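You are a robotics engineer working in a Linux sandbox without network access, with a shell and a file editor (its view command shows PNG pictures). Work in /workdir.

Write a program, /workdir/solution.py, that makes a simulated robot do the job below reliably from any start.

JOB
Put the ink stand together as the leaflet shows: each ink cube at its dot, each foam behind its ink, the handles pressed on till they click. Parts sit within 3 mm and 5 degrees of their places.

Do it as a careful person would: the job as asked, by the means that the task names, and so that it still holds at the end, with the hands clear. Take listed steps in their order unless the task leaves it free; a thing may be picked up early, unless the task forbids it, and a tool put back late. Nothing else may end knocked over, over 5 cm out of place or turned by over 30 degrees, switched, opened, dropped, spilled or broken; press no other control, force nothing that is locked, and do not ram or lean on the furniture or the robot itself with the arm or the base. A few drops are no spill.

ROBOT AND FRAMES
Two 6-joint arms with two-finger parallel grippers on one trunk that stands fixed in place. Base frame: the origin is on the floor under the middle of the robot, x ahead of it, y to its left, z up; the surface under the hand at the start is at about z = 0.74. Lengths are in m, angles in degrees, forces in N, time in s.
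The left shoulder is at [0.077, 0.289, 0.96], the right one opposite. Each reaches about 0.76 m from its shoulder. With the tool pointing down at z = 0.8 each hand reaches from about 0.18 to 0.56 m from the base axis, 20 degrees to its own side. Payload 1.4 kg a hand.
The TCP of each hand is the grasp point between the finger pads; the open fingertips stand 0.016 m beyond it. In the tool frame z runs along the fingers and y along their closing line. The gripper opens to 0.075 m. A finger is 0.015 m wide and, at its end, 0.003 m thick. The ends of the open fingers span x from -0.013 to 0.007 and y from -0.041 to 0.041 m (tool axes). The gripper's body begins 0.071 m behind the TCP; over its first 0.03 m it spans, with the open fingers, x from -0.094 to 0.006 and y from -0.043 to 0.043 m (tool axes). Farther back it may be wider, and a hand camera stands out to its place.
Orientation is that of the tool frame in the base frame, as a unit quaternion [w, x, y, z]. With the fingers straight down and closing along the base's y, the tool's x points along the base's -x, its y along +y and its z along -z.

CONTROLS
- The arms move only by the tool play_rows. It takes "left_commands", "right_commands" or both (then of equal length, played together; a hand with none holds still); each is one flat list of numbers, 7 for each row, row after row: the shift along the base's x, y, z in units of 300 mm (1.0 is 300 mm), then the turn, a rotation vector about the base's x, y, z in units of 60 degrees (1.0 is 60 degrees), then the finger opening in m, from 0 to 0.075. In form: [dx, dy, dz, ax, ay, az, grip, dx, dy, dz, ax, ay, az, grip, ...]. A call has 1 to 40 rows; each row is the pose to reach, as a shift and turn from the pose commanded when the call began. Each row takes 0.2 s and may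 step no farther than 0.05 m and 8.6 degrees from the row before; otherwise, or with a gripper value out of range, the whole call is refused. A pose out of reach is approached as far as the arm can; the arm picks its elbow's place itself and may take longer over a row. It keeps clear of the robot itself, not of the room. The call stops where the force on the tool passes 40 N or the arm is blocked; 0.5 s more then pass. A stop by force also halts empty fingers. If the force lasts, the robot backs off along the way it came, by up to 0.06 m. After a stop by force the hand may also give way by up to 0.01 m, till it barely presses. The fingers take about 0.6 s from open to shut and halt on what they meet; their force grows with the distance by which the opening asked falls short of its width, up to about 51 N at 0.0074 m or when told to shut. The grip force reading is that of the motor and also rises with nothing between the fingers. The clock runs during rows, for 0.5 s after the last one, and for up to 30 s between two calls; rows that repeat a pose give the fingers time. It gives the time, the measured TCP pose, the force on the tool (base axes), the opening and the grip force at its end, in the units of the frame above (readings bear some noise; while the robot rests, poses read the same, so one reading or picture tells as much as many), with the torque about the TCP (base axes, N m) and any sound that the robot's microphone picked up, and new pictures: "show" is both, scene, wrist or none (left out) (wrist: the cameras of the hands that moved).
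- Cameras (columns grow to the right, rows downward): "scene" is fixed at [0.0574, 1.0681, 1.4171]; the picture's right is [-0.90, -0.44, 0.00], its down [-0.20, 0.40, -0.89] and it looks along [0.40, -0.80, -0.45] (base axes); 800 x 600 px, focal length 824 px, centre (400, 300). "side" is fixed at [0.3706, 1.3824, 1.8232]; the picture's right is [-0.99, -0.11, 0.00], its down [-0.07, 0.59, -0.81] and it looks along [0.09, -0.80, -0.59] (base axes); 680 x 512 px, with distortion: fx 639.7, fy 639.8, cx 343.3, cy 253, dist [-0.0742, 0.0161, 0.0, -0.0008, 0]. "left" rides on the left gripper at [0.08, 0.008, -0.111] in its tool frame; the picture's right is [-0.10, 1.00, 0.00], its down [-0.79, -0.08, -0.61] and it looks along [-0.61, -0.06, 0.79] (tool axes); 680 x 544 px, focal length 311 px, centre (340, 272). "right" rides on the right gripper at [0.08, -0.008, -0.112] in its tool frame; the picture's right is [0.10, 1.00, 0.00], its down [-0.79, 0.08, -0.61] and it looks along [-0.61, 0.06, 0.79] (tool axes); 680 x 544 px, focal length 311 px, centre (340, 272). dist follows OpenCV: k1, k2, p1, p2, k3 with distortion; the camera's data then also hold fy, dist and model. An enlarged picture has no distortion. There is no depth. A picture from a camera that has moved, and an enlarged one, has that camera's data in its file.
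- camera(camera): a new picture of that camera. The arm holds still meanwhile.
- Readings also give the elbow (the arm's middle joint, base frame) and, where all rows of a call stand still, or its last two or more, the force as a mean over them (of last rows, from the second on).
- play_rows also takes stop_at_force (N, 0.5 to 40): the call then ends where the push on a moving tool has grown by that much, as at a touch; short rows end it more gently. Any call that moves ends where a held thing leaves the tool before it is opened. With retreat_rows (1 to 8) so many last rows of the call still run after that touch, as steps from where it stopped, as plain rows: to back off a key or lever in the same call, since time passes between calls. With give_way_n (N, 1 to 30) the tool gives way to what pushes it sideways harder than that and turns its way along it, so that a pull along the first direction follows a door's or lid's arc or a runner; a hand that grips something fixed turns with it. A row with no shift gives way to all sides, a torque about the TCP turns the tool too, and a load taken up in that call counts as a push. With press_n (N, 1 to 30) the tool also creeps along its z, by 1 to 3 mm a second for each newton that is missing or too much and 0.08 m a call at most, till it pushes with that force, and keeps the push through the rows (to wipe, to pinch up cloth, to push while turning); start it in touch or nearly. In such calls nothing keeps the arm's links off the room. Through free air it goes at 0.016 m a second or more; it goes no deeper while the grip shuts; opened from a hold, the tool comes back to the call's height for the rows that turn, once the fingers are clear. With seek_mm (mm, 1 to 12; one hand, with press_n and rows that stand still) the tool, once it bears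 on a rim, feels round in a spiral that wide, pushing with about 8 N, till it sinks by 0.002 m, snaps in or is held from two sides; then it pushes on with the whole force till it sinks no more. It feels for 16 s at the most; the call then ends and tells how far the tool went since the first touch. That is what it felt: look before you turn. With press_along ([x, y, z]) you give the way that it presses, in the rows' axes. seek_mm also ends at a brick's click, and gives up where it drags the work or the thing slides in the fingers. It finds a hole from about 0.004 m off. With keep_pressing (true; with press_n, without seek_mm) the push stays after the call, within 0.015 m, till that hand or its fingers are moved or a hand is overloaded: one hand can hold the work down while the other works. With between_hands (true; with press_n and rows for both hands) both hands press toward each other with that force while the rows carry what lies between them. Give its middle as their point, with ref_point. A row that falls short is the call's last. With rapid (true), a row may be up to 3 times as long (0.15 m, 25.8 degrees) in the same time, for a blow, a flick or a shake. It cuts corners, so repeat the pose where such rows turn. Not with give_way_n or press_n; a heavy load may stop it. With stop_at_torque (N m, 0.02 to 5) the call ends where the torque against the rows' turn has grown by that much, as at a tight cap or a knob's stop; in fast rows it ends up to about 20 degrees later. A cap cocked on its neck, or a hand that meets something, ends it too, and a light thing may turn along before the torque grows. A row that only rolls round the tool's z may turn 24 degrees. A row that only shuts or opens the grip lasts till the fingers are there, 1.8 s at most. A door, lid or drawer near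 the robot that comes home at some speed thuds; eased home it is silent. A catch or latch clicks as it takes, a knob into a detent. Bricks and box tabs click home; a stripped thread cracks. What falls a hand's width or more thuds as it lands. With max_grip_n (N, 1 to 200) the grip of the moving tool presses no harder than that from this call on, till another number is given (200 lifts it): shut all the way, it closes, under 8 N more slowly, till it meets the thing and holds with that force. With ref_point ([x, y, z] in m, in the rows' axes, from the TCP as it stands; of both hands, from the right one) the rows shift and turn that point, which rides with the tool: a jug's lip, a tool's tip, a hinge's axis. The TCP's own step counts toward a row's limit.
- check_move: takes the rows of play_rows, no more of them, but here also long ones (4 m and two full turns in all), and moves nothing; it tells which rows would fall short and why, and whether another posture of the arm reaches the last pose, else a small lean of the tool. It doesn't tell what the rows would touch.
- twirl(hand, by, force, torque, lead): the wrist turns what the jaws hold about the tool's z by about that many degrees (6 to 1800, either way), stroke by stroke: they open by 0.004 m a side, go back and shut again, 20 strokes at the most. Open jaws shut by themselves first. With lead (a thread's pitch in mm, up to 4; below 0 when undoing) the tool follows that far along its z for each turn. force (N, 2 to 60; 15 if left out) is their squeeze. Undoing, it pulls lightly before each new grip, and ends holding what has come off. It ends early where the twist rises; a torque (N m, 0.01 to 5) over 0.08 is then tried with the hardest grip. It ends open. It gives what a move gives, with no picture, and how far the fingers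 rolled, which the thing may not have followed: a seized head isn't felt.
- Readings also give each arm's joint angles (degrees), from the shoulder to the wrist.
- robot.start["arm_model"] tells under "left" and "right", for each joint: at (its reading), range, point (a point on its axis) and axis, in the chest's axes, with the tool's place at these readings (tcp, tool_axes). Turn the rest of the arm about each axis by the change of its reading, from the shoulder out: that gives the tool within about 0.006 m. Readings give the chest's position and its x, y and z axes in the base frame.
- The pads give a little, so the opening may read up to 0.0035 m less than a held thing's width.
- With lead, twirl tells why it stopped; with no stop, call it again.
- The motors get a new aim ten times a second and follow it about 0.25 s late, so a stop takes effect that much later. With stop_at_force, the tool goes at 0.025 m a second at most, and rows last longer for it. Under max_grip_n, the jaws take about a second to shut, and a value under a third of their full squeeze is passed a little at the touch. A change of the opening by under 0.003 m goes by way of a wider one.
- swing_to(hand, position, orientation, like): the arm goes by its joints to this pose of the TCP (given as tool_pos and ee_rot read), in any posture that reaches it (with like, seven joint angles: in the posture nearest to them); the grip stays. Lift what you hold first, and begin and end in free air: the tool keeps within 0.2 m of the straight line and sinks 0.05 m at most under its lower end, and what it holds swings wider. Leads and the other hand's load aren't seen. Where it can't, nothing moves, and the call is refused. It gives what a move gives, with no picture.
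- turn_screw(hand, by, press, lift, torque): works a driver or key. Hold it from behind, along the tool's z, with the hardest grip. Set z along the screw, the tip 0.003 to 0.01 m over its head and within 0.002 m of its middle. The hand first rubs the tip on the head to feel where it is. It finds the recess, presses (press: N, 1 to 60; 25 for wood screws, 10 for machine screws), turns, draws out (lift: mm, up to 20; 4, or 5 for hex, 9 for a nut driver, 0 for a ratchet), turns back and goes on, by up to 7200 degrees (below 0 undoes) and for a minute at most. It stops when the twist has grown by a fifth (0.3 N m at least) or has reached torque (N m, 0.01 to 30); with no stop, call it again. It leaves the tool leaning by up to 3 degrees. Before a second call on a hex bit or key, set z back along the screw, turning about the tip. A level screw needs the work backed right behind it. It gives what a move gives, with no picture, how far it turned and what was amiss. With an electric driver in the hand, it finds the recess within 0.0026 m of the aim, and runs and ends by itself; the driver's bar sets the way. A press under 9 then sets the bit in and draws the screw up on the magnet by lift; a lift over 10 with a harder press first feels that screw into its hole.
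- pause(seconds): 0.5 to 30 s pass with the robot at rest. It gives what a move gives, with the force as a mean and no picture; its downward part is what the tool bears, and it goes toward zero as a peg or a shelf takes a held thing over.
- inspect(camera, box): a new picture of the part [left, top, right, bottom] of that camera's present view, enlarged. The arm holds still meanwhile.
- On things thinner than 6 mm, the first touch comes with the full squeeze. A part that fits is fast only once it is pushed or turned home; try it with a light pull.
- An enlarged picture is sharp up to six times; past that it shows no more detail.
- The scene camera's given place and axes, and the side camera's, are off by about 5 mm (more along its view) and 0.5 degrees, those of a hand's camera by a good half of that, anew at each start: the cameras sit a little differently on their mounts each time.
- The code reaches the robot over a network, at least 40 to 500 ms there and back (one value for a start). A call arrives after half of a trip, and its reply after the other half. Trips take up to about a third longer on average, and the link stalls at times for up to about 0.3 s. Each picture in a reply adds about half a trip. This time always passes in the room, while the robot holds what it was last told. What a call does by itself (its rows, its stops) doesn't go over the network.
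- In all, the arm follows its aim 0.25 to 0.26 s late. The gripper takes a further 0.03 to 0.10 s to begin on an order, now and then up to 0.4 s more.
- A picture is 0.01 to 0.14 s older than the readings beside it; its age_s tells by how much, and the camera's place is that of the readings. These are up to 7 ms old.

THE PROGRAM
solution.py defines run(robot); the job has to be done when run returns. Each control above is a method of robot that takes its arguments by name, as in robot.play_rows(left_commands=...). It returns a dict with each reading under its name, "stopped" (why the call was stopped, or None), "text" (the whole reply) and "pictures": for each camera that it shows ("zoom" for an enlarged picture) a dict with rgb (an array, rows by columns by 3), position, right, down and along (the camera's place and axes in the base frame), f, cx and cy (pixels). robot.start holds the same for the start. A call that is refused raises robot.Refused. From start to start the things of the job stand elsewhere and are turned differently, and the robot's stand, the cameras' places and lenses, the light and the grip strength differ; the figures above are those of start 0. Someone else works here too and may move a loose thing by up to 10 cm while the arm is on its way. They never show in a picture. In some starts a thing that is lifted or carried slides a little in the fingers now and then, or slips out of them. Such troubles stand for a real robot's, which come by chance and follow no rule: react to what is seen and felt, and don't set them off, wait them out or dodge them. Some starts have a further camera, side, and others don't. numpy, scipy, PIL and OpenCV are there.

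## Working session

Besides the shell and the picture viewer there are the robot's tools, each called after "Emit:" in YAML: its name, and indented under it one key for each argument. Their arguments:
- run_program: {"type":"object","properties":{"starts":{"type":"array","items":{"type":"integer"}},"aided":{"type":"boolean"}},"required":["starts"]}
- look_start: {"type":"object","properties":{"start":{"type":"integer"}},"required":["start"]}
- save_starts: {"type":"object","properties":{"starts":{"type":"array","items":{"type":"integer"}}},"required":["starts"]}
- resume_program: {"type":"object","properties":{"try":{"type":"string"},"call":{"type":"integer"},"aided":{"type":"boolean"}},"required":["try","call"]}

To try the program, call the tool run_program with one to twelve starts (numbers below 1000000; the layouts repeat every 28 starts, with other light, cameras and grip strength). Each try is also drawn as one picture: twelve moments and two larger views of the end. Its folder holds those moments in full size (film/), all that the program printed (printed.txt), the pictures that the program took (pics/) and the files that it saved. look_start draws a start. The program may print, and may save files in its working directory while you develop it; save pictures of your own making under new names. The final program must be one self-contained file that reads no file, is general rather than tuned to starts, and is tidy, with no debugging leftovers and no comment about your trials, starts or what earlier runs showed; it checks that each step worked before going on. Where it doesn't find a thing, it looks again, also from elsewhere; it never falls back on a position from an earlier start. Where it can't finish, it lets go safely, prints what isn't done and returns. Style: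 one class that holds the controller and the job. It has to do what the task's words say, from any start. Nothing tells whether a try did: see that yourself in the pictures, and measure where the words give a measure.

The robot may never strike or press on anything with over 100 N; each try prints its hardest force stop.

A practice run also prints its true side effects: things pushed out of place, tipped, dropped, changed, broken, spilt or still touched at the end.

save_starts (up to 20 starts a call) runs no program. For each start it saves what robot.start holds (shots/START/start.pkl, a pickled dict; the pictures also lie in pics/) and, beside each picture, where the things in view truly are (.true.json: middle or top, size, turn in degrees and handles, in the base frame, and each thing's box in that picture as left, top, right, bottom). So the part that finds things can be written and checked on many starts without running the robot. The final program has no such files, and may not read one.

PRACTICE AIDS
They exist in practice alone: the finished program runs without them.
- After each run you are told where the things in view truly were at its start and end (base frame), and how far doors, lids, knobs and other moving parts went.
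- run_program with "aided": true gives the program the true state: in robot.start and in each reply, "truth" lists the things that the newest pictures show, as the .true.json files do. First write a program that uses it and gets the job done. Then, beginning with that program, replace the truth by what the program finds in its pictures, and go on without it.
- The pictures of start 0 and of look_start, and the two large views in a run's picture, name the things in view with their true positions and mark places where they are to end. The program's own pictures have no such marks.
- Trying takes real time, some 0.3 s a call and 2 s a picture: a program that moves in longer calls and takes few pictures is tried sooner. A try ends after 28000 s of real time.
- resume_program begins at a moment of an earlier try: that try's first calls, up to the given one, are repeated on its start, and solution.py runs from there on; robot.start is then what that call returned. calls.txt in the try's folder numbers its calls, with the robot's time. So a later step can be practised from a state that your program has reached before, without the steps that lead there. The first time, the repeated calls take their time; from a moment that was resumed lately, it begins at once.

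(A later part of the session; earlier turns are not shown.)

```bash
cd /workdir/dev; cat probe.py; cat x1.py; cat replay.py; cat sh.sh; cat t19.py; cat mont.py; ls ../runs; ls ../start0/pics; ls ../shots/0 ../shots/0/pics
```

```text
import pickle, time, os
_log=open('log.txt','w')
def log(*a):
    print(*a,file=_log,flush=True)
def f6(v):
    v=np.asarray(v);return '['+' '.join(f'{x*1000:.1f}' for x in v[:3])+' | '+' '.join(f'{x:.1f}' for x in np.degrees(v[3:]))+']'
def fp(p):
    e=Rotation.from_matrix(p[:3,:3]).as_euler('ZYX',degrees=True)
    return '('+' '.join(f'{x*1000:.1f}' for x in p[:3,3])+' | '+' '.join(f'{x:.1f}' for x in e)+')'
def overlay(view,camera,bodies,others):
    im=view.rgb[...,::-1].copy();im=(255*(im/255.)**.7).astype(np.uint8)
    rows,px,n,l=image_lines(view,camera,visible_lines(camera,bodies,others))
    for p in px: cv2.circle(im,tuple(np.round(p*16).astype(int)),10,(0,255,255),-1,cv2.LINE_AA,4)
    return im
class Probe(InkStandJob):
    n=0;calls=0;moves=[];truth={}
    def call(s,control,**kw):
        r=super().call(control,**kw);s.calls+=1
        if r.get('truth'): s.truth=r['truth']
        if r.get('stopped'): log('   STOPPED',r['stopped'])
        for line in r['text'].split('\n'):
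            if line and not line.startswith(('time_s','left_','right_','left joints','right joints','chest','pic','Pic','truth')) and control not in('camera','inspect'): log('   TEXT',s.calls,line[:300])
        return r
    def play(s,arm,aims,**kw):
        try: return super().play(arm,aims,**kw)
        finally:
            rd=s.reading(arm);qa=posture(arm,arm.aim).joints;q=np.delete(s.state[arm.hand+'_joint angles'],2)
            s.moves.append((arm.hand,[posture(arm,a).joints for a in aims],q,posture(arm,rd).joints,arm.held is not None,posture(arm,rd).jacobian.T@np.r_[s.state[arm.hand+'_wrist_force'],s.state[arm.hand+'_wrist_torque']]))
            log(f"  play#{s.calls} t={s.state['time_s']:.1f} {arm.hand[0]} n={len(aims)} read",' '.join(f'{x*1000:.1f}' for x in rd[:3,3]),'lag',f6(gap(arm.aim,rd)),'dq',' '.join(f'{x:.2f}' for x in posture(arm,rd).joints-qa),'op',round(s.opening(arm)*1000,1),'F',s.state[arm.hand+'_wrist_force'],kw or '')
    def calibrate(s,arm):
        m=arm.mount;r=super().calibrate(arm);log('calib',arm.hand,r,f6(gap(m,arm.mount)));return r
    def pictures(s,arm,spots=()):
        v=super().pictures(arm,spots)
        st={k:x for k,x in vars(s).items() if k not in('robot','state')};st['state']={k:x for k,x in s.state.items() if k!='pictures'}
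        pickle.dump((st,arm,spots,[(cv2.imencode('.png',x.rgb,[16,1])[1],x.told,x.f,x.centre) for x in v]),open(f'S{s.n:03d}.pkl','wb'))
        return v
    def look(s,arm,spots=()):
        before=s.tool(arm);t=time.process_time();old={id(i):(i.grasp if i is arm.held else i.pose).copy() for i in s.fixtures+s.parts};s.n+=1
        try: sight=super().look(arm,spots)
        except Trouble as e: log('LOOK FAILED',s.n,e);raise
        log(f'look{s.n} #{s.calls} {arm.hand[0]} cpu={time.process_time()-t:.1f} surprise',f6(gap(before,s.tool(arm))),' '.join(f'{i.kind[:3]}{i.support:.2f}/{i.seen:.0f}'+('!LOST' if i.lost else '') for i in s.fixtures+s.parts if getattr(i,'seen',0)>8))
        for i in s.fixtures+s.parts:
            g=gap(old[id(i)],i.grasp if i is arm.held else i.pose)
            if i is arm.held or np.abs(g[:3]).max()>1e-3: log('    ','held' if i is arm.held else 'moved',i.kind,f6(g),fp(i.pose))
        if s.truth:
            T=s.truth['things'] if isinstance(s.truth,dict) else s.truth
            for t in T:
                if t['name']=='ink stand base': s.tb=np.array(t['centre'])+.011*Z
            for i in s.parts:
                if hasattr(s,'tb') and (i is arm.held or (spots and np.linalg.norm(i.pose[:3,3]-spots[0][0])<.045)):
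                    c=apply(inv(s.base.pose),apply(i.pose,PARTS[i.kind].height/2*MM*Z))
                    c2=[(np.linalg.norm(np.array(t['centre'])-s.tb-c),t) for t in T if i.kind in t['name']]
                    if c2:
                        t=min(c2,key=lambda e:e[0])[1];log('     truth',i.kind,'est-true',((c-np.array(t['centre'])+s.tb)*1000).round(1),'tilt',t['tilt'],round(tilt_of(i.pose),1))
        for k,v in enumerate(sight.views):
            cv2.imwrite(f'L{s.n:03d}_{k}.jpg',overlay(v,sight.camera,s.fixtures+s.parts,sight.hand))
        return sight
    def spot(s,sight,kind,count,*a,**k):
        t=time.process_time();r=super().spot(sight,kind,count,*a,**k)
        log(f'spot {kind} cpu={time.process_time()-t:.1f}',*[f'\n      {fp(i.pose)} {i.support:.2f}/{i.seen:.0f} {None if i.colour is None else (i.colour.round(),round(hue_of(i.colour)))}' for i in r]);return r
    def note(s,w,v):
        if w=='plan':
            if v.cost==np.inf: log('PLAN none');return
            g=v.grasp;log('PLAN',v.arm.hand,f'cost {v.cost:.2f} lean {np.degrees(np.arcsin(g[0,2]*-1)):.0f} roll {np.degrees(np.arcsin(g[1,2])):.0f} turn {yaw_of(v.turn):.0f}',fp(g))
        else: log(' *',w,f6(v) if isinstance(v,np.ndarray) else v)
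    def dump(s):
        pickle.dump(s.moves,open('moves.pkl','wb'))
def restore(robot,run,n):
    st,arm,spots,vs=pickle.load(open(f'/workdir/runs/{run}/S{n:03d}.pkl','rb'))
    j=Probe.__new__(Probe);vars(j).update(st);j.robot=robot;j.state.update(robot.start);j.moves=[]
    for i in j.fixtures+j.parts: i.shape=i.shape if i.rides else SHAPES[i.kind]
    return j,arm,spots
def run(robot):
    j=Probe(robot)
    try: j.run()
    except Trouble as e: print('TROUBLE',e);log('TROUBLE',e)
    finally: j.dump()
import pickle,sys,os
os.chdir('/workdir/pics')
exec(open('/workdir/dev/job.py').read().replace('from model import *','sys.path.insert(0,"/workdir/dev")\nfrom model import *'))
exec(open('/workdir/dev/probe.py').read().replace("open('log.txt','w')","sys.stdout"))
def load(run,n):
    st,arm,spots,vs=pickle.load(open(f'/workdir/runs/{run}/S{n:03d}.pkl','rb'))
    j=Probe.__new__(Probe);vars(j).update(st);j.n=n-1
    for i in j.fixtures+j.parts: i.shape=i.shape if i.rides else SHAPES[i.kind]
    views=[make_view(dict(rgb=cv2.imdecode(b,1),right=T[:3,0],down=T[:3,1],along=T[:3,2],position=T[:3,3],f=f,cx=c[0]+.5,cy=c[1]+.5)) for b,T,f,c in vs]
    j.pictures=lambda a,s=():views
    return j,arm,spots
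#!/bin/bash
# short view of a log: sh.sh run [from-plan] [to-plan] [extra regex]
awk -v a=${2:-0} -v b=${3:-99} '/PLAN/{n++} n>=a&&n<=b' /workdir/runs/$1/log.txt | grep -E "^ \* [^m]|PLAN|TEXT|TROUBLE|FAILED|STOPPED|LOST${4:+|$4}" | sed -E 's/^(look[0-9]+) .* ([a-z]+[0-9.\/]+!LOST).*/\1 \2/' | cut -c1-${W:-130}
exec(open('/workdir/dev/replay.py').read().replace('sys.stdout','open(os.devnull,"w")'))
import glob,collections
np.set_printoptions(precision=2,suppress=True,linewidth=170)
R=collections.defaultdict(list)
for d in sorted(glob.glob('/workdir/runs/01[67]*')):
    run=d.split('/')[-1];fs=sorted(glob.glob(d+'/S*.pkl'))
    for a,b in zip(fs[2:90],fs[3:]):
        st,arm,spots,_=pickle.load(open(a,'rb'));s2=pickle.load(open(b,'rb'))[0]
        if not spots: continue
        if arm.held: k=[i for i,p in enumerate(st['parts']) if p is arm.held][0];w='held'
        else:
            c=np.mean([s[0] for s in spots],0)
            k=int(np.argmin([np.linalg.norm(apply(p.pose,PARTS[p.kind].height/2*MM*Z)-c) for p in st['parts']]));w='seat' if spots[0][1]>.046 else 'pick'
        p=s2['parts'][k]
        R[p.kind,w].append((p.support,p.seen,run[2]+run[9:],a[-7:-4]))
for k in sorted(R):
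    v=sorted(R[k]);print(k,len(v),np.percentile([x[0] for x in v],[10,50,90]),[f'{x[0]:.2f}/{x[1]:.0f}@{x[2]}.{x[3]}' for x in v[:5]])
import sys,cv2,numpy as np
out,cols,scale=sys.argv[1],int(sys.argv[2]),float(sys.argv[3])
ims=[cv2.imread(f) for f in sys.argv[4:]]
h,w=int(ims[0].shape[0]*scale),int(ims[0].shape[1]*scale)
rows=(len(ims)+cols-1)//cols
W=np.zeros((rows*h,cols*w,3),np.uint8)
for i,(m,f) in enumerate(zip(ims,sys.argv[4:])):
    m=cv2.resize(m,(w,h),interpolation=cv2.INTER_AREA)
    cv2.putText(m,f.split('/')[-1][:-4],(4,14),0,0.5,(0,255,255),1)
    W[i//cols*h:(i//cols+1)*h,i%cols*w:(i%cols+1)*w]=m
cv2.imwrite(out,W)
003_start9
004_start9
005_start15
006_start2
006_start7
007_start0
007_start13
008_start8
009_start8
010_start8
011_start11
011_start26
011_start8
012_start11
013_start0
014_start0
015_start0
016_start1
016_start13
016_start5
016_start8
017_start1
017_start10
017_start14
017_start2
017_start3
017_start4
018_start0
000_left.json
000_left.png
000_right.json
000_right.png
000_scene.json
000_scene.png
000_side.json
000_side.png
../shots/0:
pics
start.pkl

../shots/0/pics:
000_left.json
000_left.png
000_left.true.json
000_right.json
000_right.png
000_right.true.json
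000_scene.json
000_scene.png
000_scene.true.json
000_side.json
000_side.png
000_side.true.json
```

```bash
cd /workdir/dev; sed -i 's/open(os.devnull,"w")/open(os.devnull,chr(119))/' t19.py; python3 t19.py 2>&1 | tail -20; cat ../shots/0/pics/000_scene.true.json | head -c 3500
```

```text
('bar', 'held') 36 [0.67 0.75 0.82] ['0.63/303@73.043', '0.66/289@73.044', '0.67/358@68.053', '0.67/334@714.051', '0.67/325@72.044']
('bar', 'pick') 9 [0.76 0.83 0.85] ['0.73/276@710.053', '0.76/309@73.040', '0.81/261@65.038', '0.82/307@74.042', '0.83/321@71.040']
('bar', 'seat') 9 [0.7  0.76 0.81] ['0.69/407@714.052', '0.70/384@73.046', '0.74/314@710.059', '0.75/472@68.054', '0.76/392@72.046']
('cube', 'held') 125 [0.8  0.87 0.94] ['0.74/132@72.019', '0.75/126@65.019', '0.75/131@72.021', '0.76/109@710.030', '0.77/126@710.035']
('cube', 'pick') 27 [0.75 0.85 0.93] ['0.73/166@65.010', '0.75/167@72.017', '0.75/159@71.017', '0.75/155@710.032', '0.76/155@65.017']
('cube', 'seat') 27 [0.81 0.9  0.94] ['0.80/144@72.009', '0.80/147@74.009', '0.81/139@710.031', '0.82/135@73.023', '0.83/134@71.023']
('foam', 'held') 181 [0.8  0.89 0.96] ['0.64/57@71.066', '0.64/60@74.075', '0.64/36@68.060', '0.64/58@74.083', '0.70/57@714.072']
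('foam', 'pick') 30 [0.82 0.88 0.91] ['0.67/93@74.072', '0.81/92@74.088', '0.82/94@71.071', '0.82/92@74.080', '0.86/99@72.055']
('foam', 'seat') 32 [0.46 0.82 0.91] ['0.42/64@68.068', '0.43/63@65.072', '0.44/67@613.079', '0.44/70@68.075', '0.61/42@72.084']
('handle', 'held') 35 [0.89 0.93 0.94] ['0.87/94@72.089', '0.88/91@72.082', '0.89/94@72.088', '0.89/90@72.083', '0.89/96@613.085']
('handle', 'pick') 11 [0.86 0.88 0.9 ] ['0.84/164@613.080', '0.86/162@68.076', '0.87/157@613.087', '0.87/161@73.081', '0.88/161@72.078']
('upright', 'held') 96 [0.82 0.92 0.97] ['0.76/112@613.035', '0.77/110@613.033', '0.77/105@613.036', '0.78/92@714.035', '0.80/91@72.037']
('upright', 'pick') 22 [0.71 0.79 0.88] ['0.64/161@73.033', '0.67/176@65.031', '0.71/176@710.046', '0.72/169@71.033', '0.74/168@65.024']
('upright', 'seat') 22 [0.82 0.9  0.94] ['0.77/143@714.038', '0.80/137@72.039', '0.82/127@613.051', '0.83/148@73.032', '0.84/154@613.037']
{"time_s": 0.0, "things": [{"name": "beech upright", "centre": [0.49, 0.245, 0.785], "size": [0.012, 0.05, 0.069], "yaw": -90.0, "tilt": 0, "foot_top_z": [0.751, 0.82], "box": [368, 386, 405, 432]}, {"name": "beech upright", "centre": [0.49, 0.325, 0.785], "size": [0.012, 0.05, 0.069], "yaw": -90.0, "tilt": 0, "foot_top_z": [0.751, 0.82], "box": [338, 417, 378, 466]}, {"name": "well bar", "centre": [0.605, 0.277, 0.765], "size": [0.24, 0.054, 0.012], "yaw": -90.0, "tilt": 0, "foot_top_z": [0.759, 0.771], "box": [233, 367, 361, 474]}, {"name": "mint green ink cube", "centre": [0.47, -0.198, 0.76], "size": [0.032, 0.032, 0.022], "yaw": -90.0, "tilt": 0, "foot_top_z": [0.749, 0.771], "box": [499, 289, 522, 310]}, {"name": "mint green blending foam", "centre": [0.535, -0.266, 0.756], "size": [0.032, 0.032, 0.015], "yaw": -90.0, "tilt": 0, "foot_top_z": [0.749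, 0.764], "box": [481, 272, 498, 287]}, {"name": "teal ink cube", "centre": [0.47, -0.266, 0.76], "size": [0.032, 0.032, 0.022], "yaw": -90.0, "tilt": 0, "foot_top_z": [0.749, 0.771], "box": [512, 275, 534, 294]}, {"name": "teal blending foam", "centre": [0.535, -0.13, 0.756], "size": [0.032, 0.032, 0.015], "yaw": -90.0, "tilt": 0, "foot_top_z": [0.749, 0.764], "box": [453, 302, 471, 317]}, {"name": "blue ink cube", "centre": [0.488, -0.122, 0.76], "size": [0.032, 0.032, 0.022], "yaw": -89.0, "tilt": 0, "foot_top_z": [0.749, 0.771], "box": [474, 304, 497, 324]}, {"name": "blue blending foam", "centre": [0.535, -0.198, 0.756], "size": [0.032, 0.032, 0.015], "yaw": -90.0, "tilt": 0, "foot_top_z": [0.749, 0.764], "box": [467, 286, 485, 301]}, {"name": "beech handle", "centre": [0.6, -0.13, 0.78], "size": [0.03, 0.03, 0.063], "yaw": -90.0, "tilt": 0, "foot_top_z": [0.749, 0.812], "box": [419, 272, 436, 310]}, {"name": "beech handle", "centre": [0.6, -0.198, 0.78], "size": [0.03, 0.03, 0.063], "yaw": -90.0, "tilt": 0, "foot_top_z": [0.749, 0.812], "box": [435, 258, 451, 294]}, {"name": "beech handle", "centre": [0.603, -0.253, 0.78], "size": [0.03, 0.03, 0.063], "yaw": 138.0, "tilt": 0, "foot_top_z": [0.749, 0.812], "box": [447, 247, 461, 283]}, {"name": "ink stand base", "centre": [0.492, 0.045, 0.76], "size": [0.24, 0.14, 0.022], "yaw": -90.0, "tilt": 0, "foot_top_z": [0.749, 0.771], "box": [368, 312, 513, 416]}, {"name": "ink project board", "centre": [0.565, 0.045, 0.751], "size": [0.72, 0.31, 0.023], "yaw": -90.0, "tilt": 0, "foot_top_z": [0.74, 0.763], "box": [177, 257, 561, 530]}]}
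```

View /workdir/start0/pics/000_scene.png

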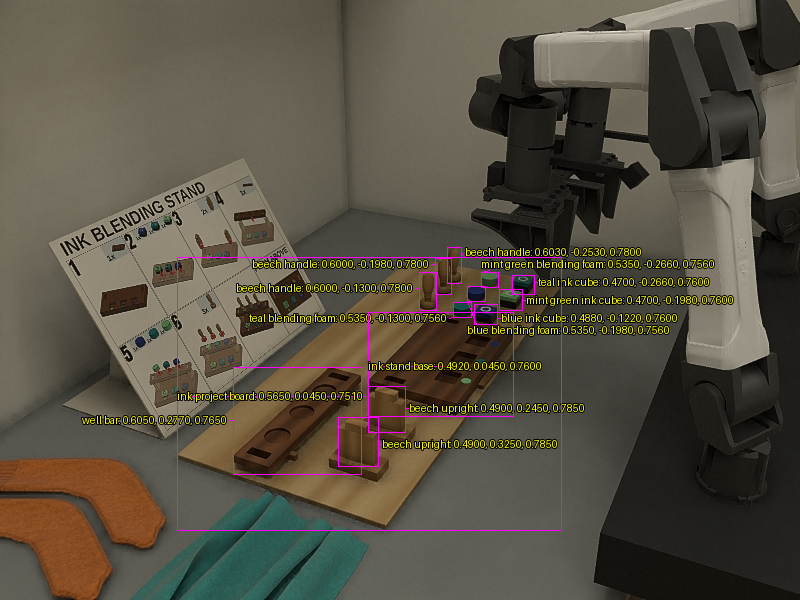

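View /workdir/start0/pics/000_right.png

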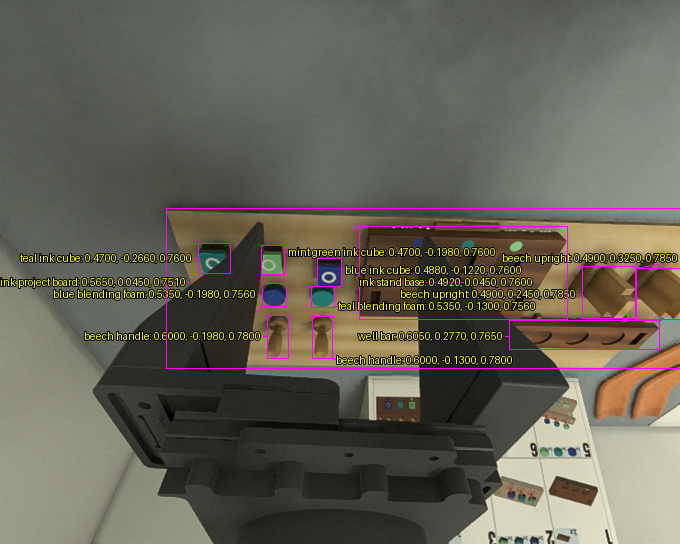

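```bash
cd /workdir/runs; cat 01[678]*/log.txt | grep TEXT | sed -E 's/TEXT [0-9]+//' | sort | uniq -c | sort -rn | head; for r in 017_start10 017_start2; do echo == $r; awk '/PLAN/{p=$0} /held bar/{if(p){print p;p=""};print}' $r/log.txt | cut -c1-140; done; echo; grep -H "held" 01[67]*/log.txt | awk -F'[][]' '{split($2,a," "); m=0; for(i=1;i<=3;i++){v=a[i]<0?-a[i]:a[i]; if(v>m)m=v}; r=0; for(i=5;i<=7;i++){v=a[i]<0?-a[i]:a[i]; if(v>r)r=v}; if(m>3.5||r>5) print $1,$2}' | cut -c1-120
```

```text
     15     heard: snap
== 017_start10
PLAN left cost 4.45 lean 0 roll 9 turn 0 (-21.0 -0.6 14.1 | 90.0 -9.0 -180.0)
     held bar [-0.2 -0.5 0.2 | -1.2 -0.1 -0.1] (604.2 305.6 774.1 | -0.4 0.2 0.0)
     held bar [-0.0 0.0 0.3 | -0.2 0.2 -0.0] (532.5 77.8 848.5 | -0.4 -0.7 0.1)
     held bar [0.0 0.0 0.1 | -0.2 0.0 -0.0] (532.4 75.7 837.7 | -0.5 -0.6 0.3)
     held bar [0.2 -0.0 -0.2 | 0.1 0.2 -0.0] (531.0 73.5 816.0 | -0.3 -0.2 0.2)
== 017_start2
PLAN left cost 5.06 lean 10 roll 12 turn 0 (-19.6 -1.4 19.9 | 87.9 -11.8 -169.8)
     held bar [-0.3 -0.0 0.2 | -0.1 0.0 0.1] (609.1 253.1 774.8 | -0.4 1.4 0.1)
     held bar [-0.0 -0.0 -0.0 | 0.2 -0.1 -0.0] (537.2 23.4 847.9 | -0.3 0.1 -0.3)
     held bar [0.1 -0.0 -0.0 | 0.2 -0.0 -0.0] (536.1 22.0 838.3 | -0.3 0.3 -0.1)
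     held bar [-0.2 -0.0 0.1 | 0.2 -0.1 0.0] (535.5 21.5 816.1 | -0.1 0.3 0.0)

016_start13/log.txt:     held foam  -2.9 0.1 3.9 | 0.8 -1.1 -0.4
016_start13/log.txt:     held foam  -4.2 0.4 2.6 | -0.1 -1.1 0.0
016_start5/log.txt:     held foam  -3.3 0.4 3.6 | -0.5 -0.8 0.3
016_start5/log.txt:     held foam  -4.4 0.3 4.7 | 0.2 -1.2 0.1
016_start8/log.txt:     held foam  -3.5 0.5 3.6 | 0.1 -1.3 -0.0
017_start1/log.txt:     held bar  0.1 0.5 -2.5 | -5.1 0.2 1.0
017_start1/log.txt:     held foam  -3.1 0.3 4.0 | 0.2 -1.4 -0.4
017_start2/log.txt:     held upright  -2.6 0.8 8.8 | -1.3 -1.8 0.8
017_start3/log.txt:     held foam  -2.5 0.4 3.7 | 0.2 -0.4 -0.0
017_start4/log.txt:     held foam  -3.1 -0.8 5.0 | 1.0 -0.3 -0.7
017_start4/log.txt:     held foam  -3.2 -0.1 4.3 | 0.1 -1.6 -0.1
017_start4/log.txt:     held foam  -3.2 -0.1 4.3 | -0.1 -1.4 -0.0
```

```bash
cd /workdir/runs; grep -E "PLAN" 017_start10/log.txt 017_start2/log.txt | cut -c1-140; W=150 ../dev/sh.sh 017_start2 16 17 "look|held|truth|play" | head -50
```

```text
017_start10/log.txt:PLAN right cost 0.36 lean 15 roll -0 turn 0 (3.2 0.0 25.7 | -180.0 -15.0 -180.0)
017_start10/log.txt:PLAN right cost 1.21 lean 25 roll -0 turn 0 (6.2 0.0 25.5 | -180.0 -25.0 -180.0)
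017_start10/log.txt:PLAN right cost 2.74 lean 40 roll -0 turn 90 (10.5 0.0 23.7 | -180.0 -40.0 -180.0)
017_start10/log.txt:PLAN left cost 1.44 lean 30 roll 0 turn 0 (23.0 -0.0 51.5 | 180.0 -30.0 180.0)
017_start10/log.txt:PLAN left cost 0.16 lean 10 roll -0 turn 0 (7.0 0.0 55.5 | -180.0 -10.0 -180.0)
017_start10/log.txt:PLAN left cost 4.45 lean 0 roll 9 turn 0 (-21.0 -0.6 14.1 | 90.0 -9.0 -180.0)
017_start10/log.txt:PLAN right cost 0.60 lean 0 roll -0 turn 0 (-1.0 0.0 20.5 | -180.0 -0.0 -180.0)
017_start10/log.txt:PLAN left cost 0.30 lean 0 roll 0 turn 90 (-1.0 -0.0 20.5 | 180.0 -0.0 180.0)
017_start10/log.txt:PLAN right cost 2.60 lean 35 roll -0 turn 30 (6.9 0.0 21.2 | -180.0 -35.0 -180.0)
017_start10/log.txt:PLAN right cost 2.14 lean 30 roll -0 turn 45 (5.7 0.0 21.6 | -180.0 -30.0 -180.0)
017_start10/log.txt:PLAN right cost 4.03 lean 50 roll -0 turn -60 (35.5 0.0 40.6 | -180.0 -50.0 -180.0)
017_start10/log.txt:PLAN right cost 2.60 lean 40 roll 0 turn 0 (29.5 -0.0 46.3 | -180.0 -40.0 180.0)
017_start10/log.txt:PLAN right cost 1.61 lean 30 roll -0 turn -15 (22.5 0.0 50.7 | -180.0 -30.0 -180.0)
017_start2/log.txt:PLAN right cost 0.16 lean 10 roll -0 turn 90 (1.7 0.0 25.5 | 90.0 0.0 -170.0)
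017_start2/log.txt:PLAN right cost 0.64 lean 20 roll -0 turn 0 (4.7 0.0 25.7 | -180.0 -20.0 -180.0)
017_start2/log.txt:PLAN right cost 1.64 lean 30 roll -0 turn 90 (7.7 0.0 25.1 | 90.0 0.0 -150.0)
017_start2/log.txt:PLAN left cost 2.56 lean 42 roll 2 turn 0 (30.9 -1.2 46.4 | 180.0 -41.6 178.3)
017_start2/log.txt:PLAN left cost 0.21 lean 10 roll -0 turn 0 (7.0 0.0 55.5 | -180.0 -10.0 -180.0)
017_start2/log.txt:PLAN left cost 5.06 lean 10 roll 12 turn 0 (-19.6 -1.4 19.9 | 87.9 -11.8 -169.8)
017_start2/log.txt:PLAN right cost 3.18 lean 40 roll -0 turn 30 (7.9 0.0 20.7 | -180.0 -40.0 -180.0)
017_start2/log.txt:PLAN right cost 2.12 lean 30 roll -0 turn 30 (5.7 0.0 21.6 | -180.0 -30.0 -180.0)
017_start2/log.txt:PLAN right cost 1.63 lean 25 roll -0 turn 0 (4.5 0.0 21.9 | -180.0 -25.0 -180.0)
017_start2/log.txt:PLAN right cost 3.28 lean 45 roll -0 turn 0 (32.6 0.0 43.6 | 180.0 -45.0 -180.0)
017_start2/log.txt:PLAN right cost 2.01 lean 35 roll 0 turn 0 (26.1 -0.0 48.7 | 180.0 -35.0 180.0)
017_start2/log.txt:PLAN right cost 1.44 lean 30 roll 0 turn 0 (22.5 -0.0 50.7 | 180.0 -30.0 180.0)
```

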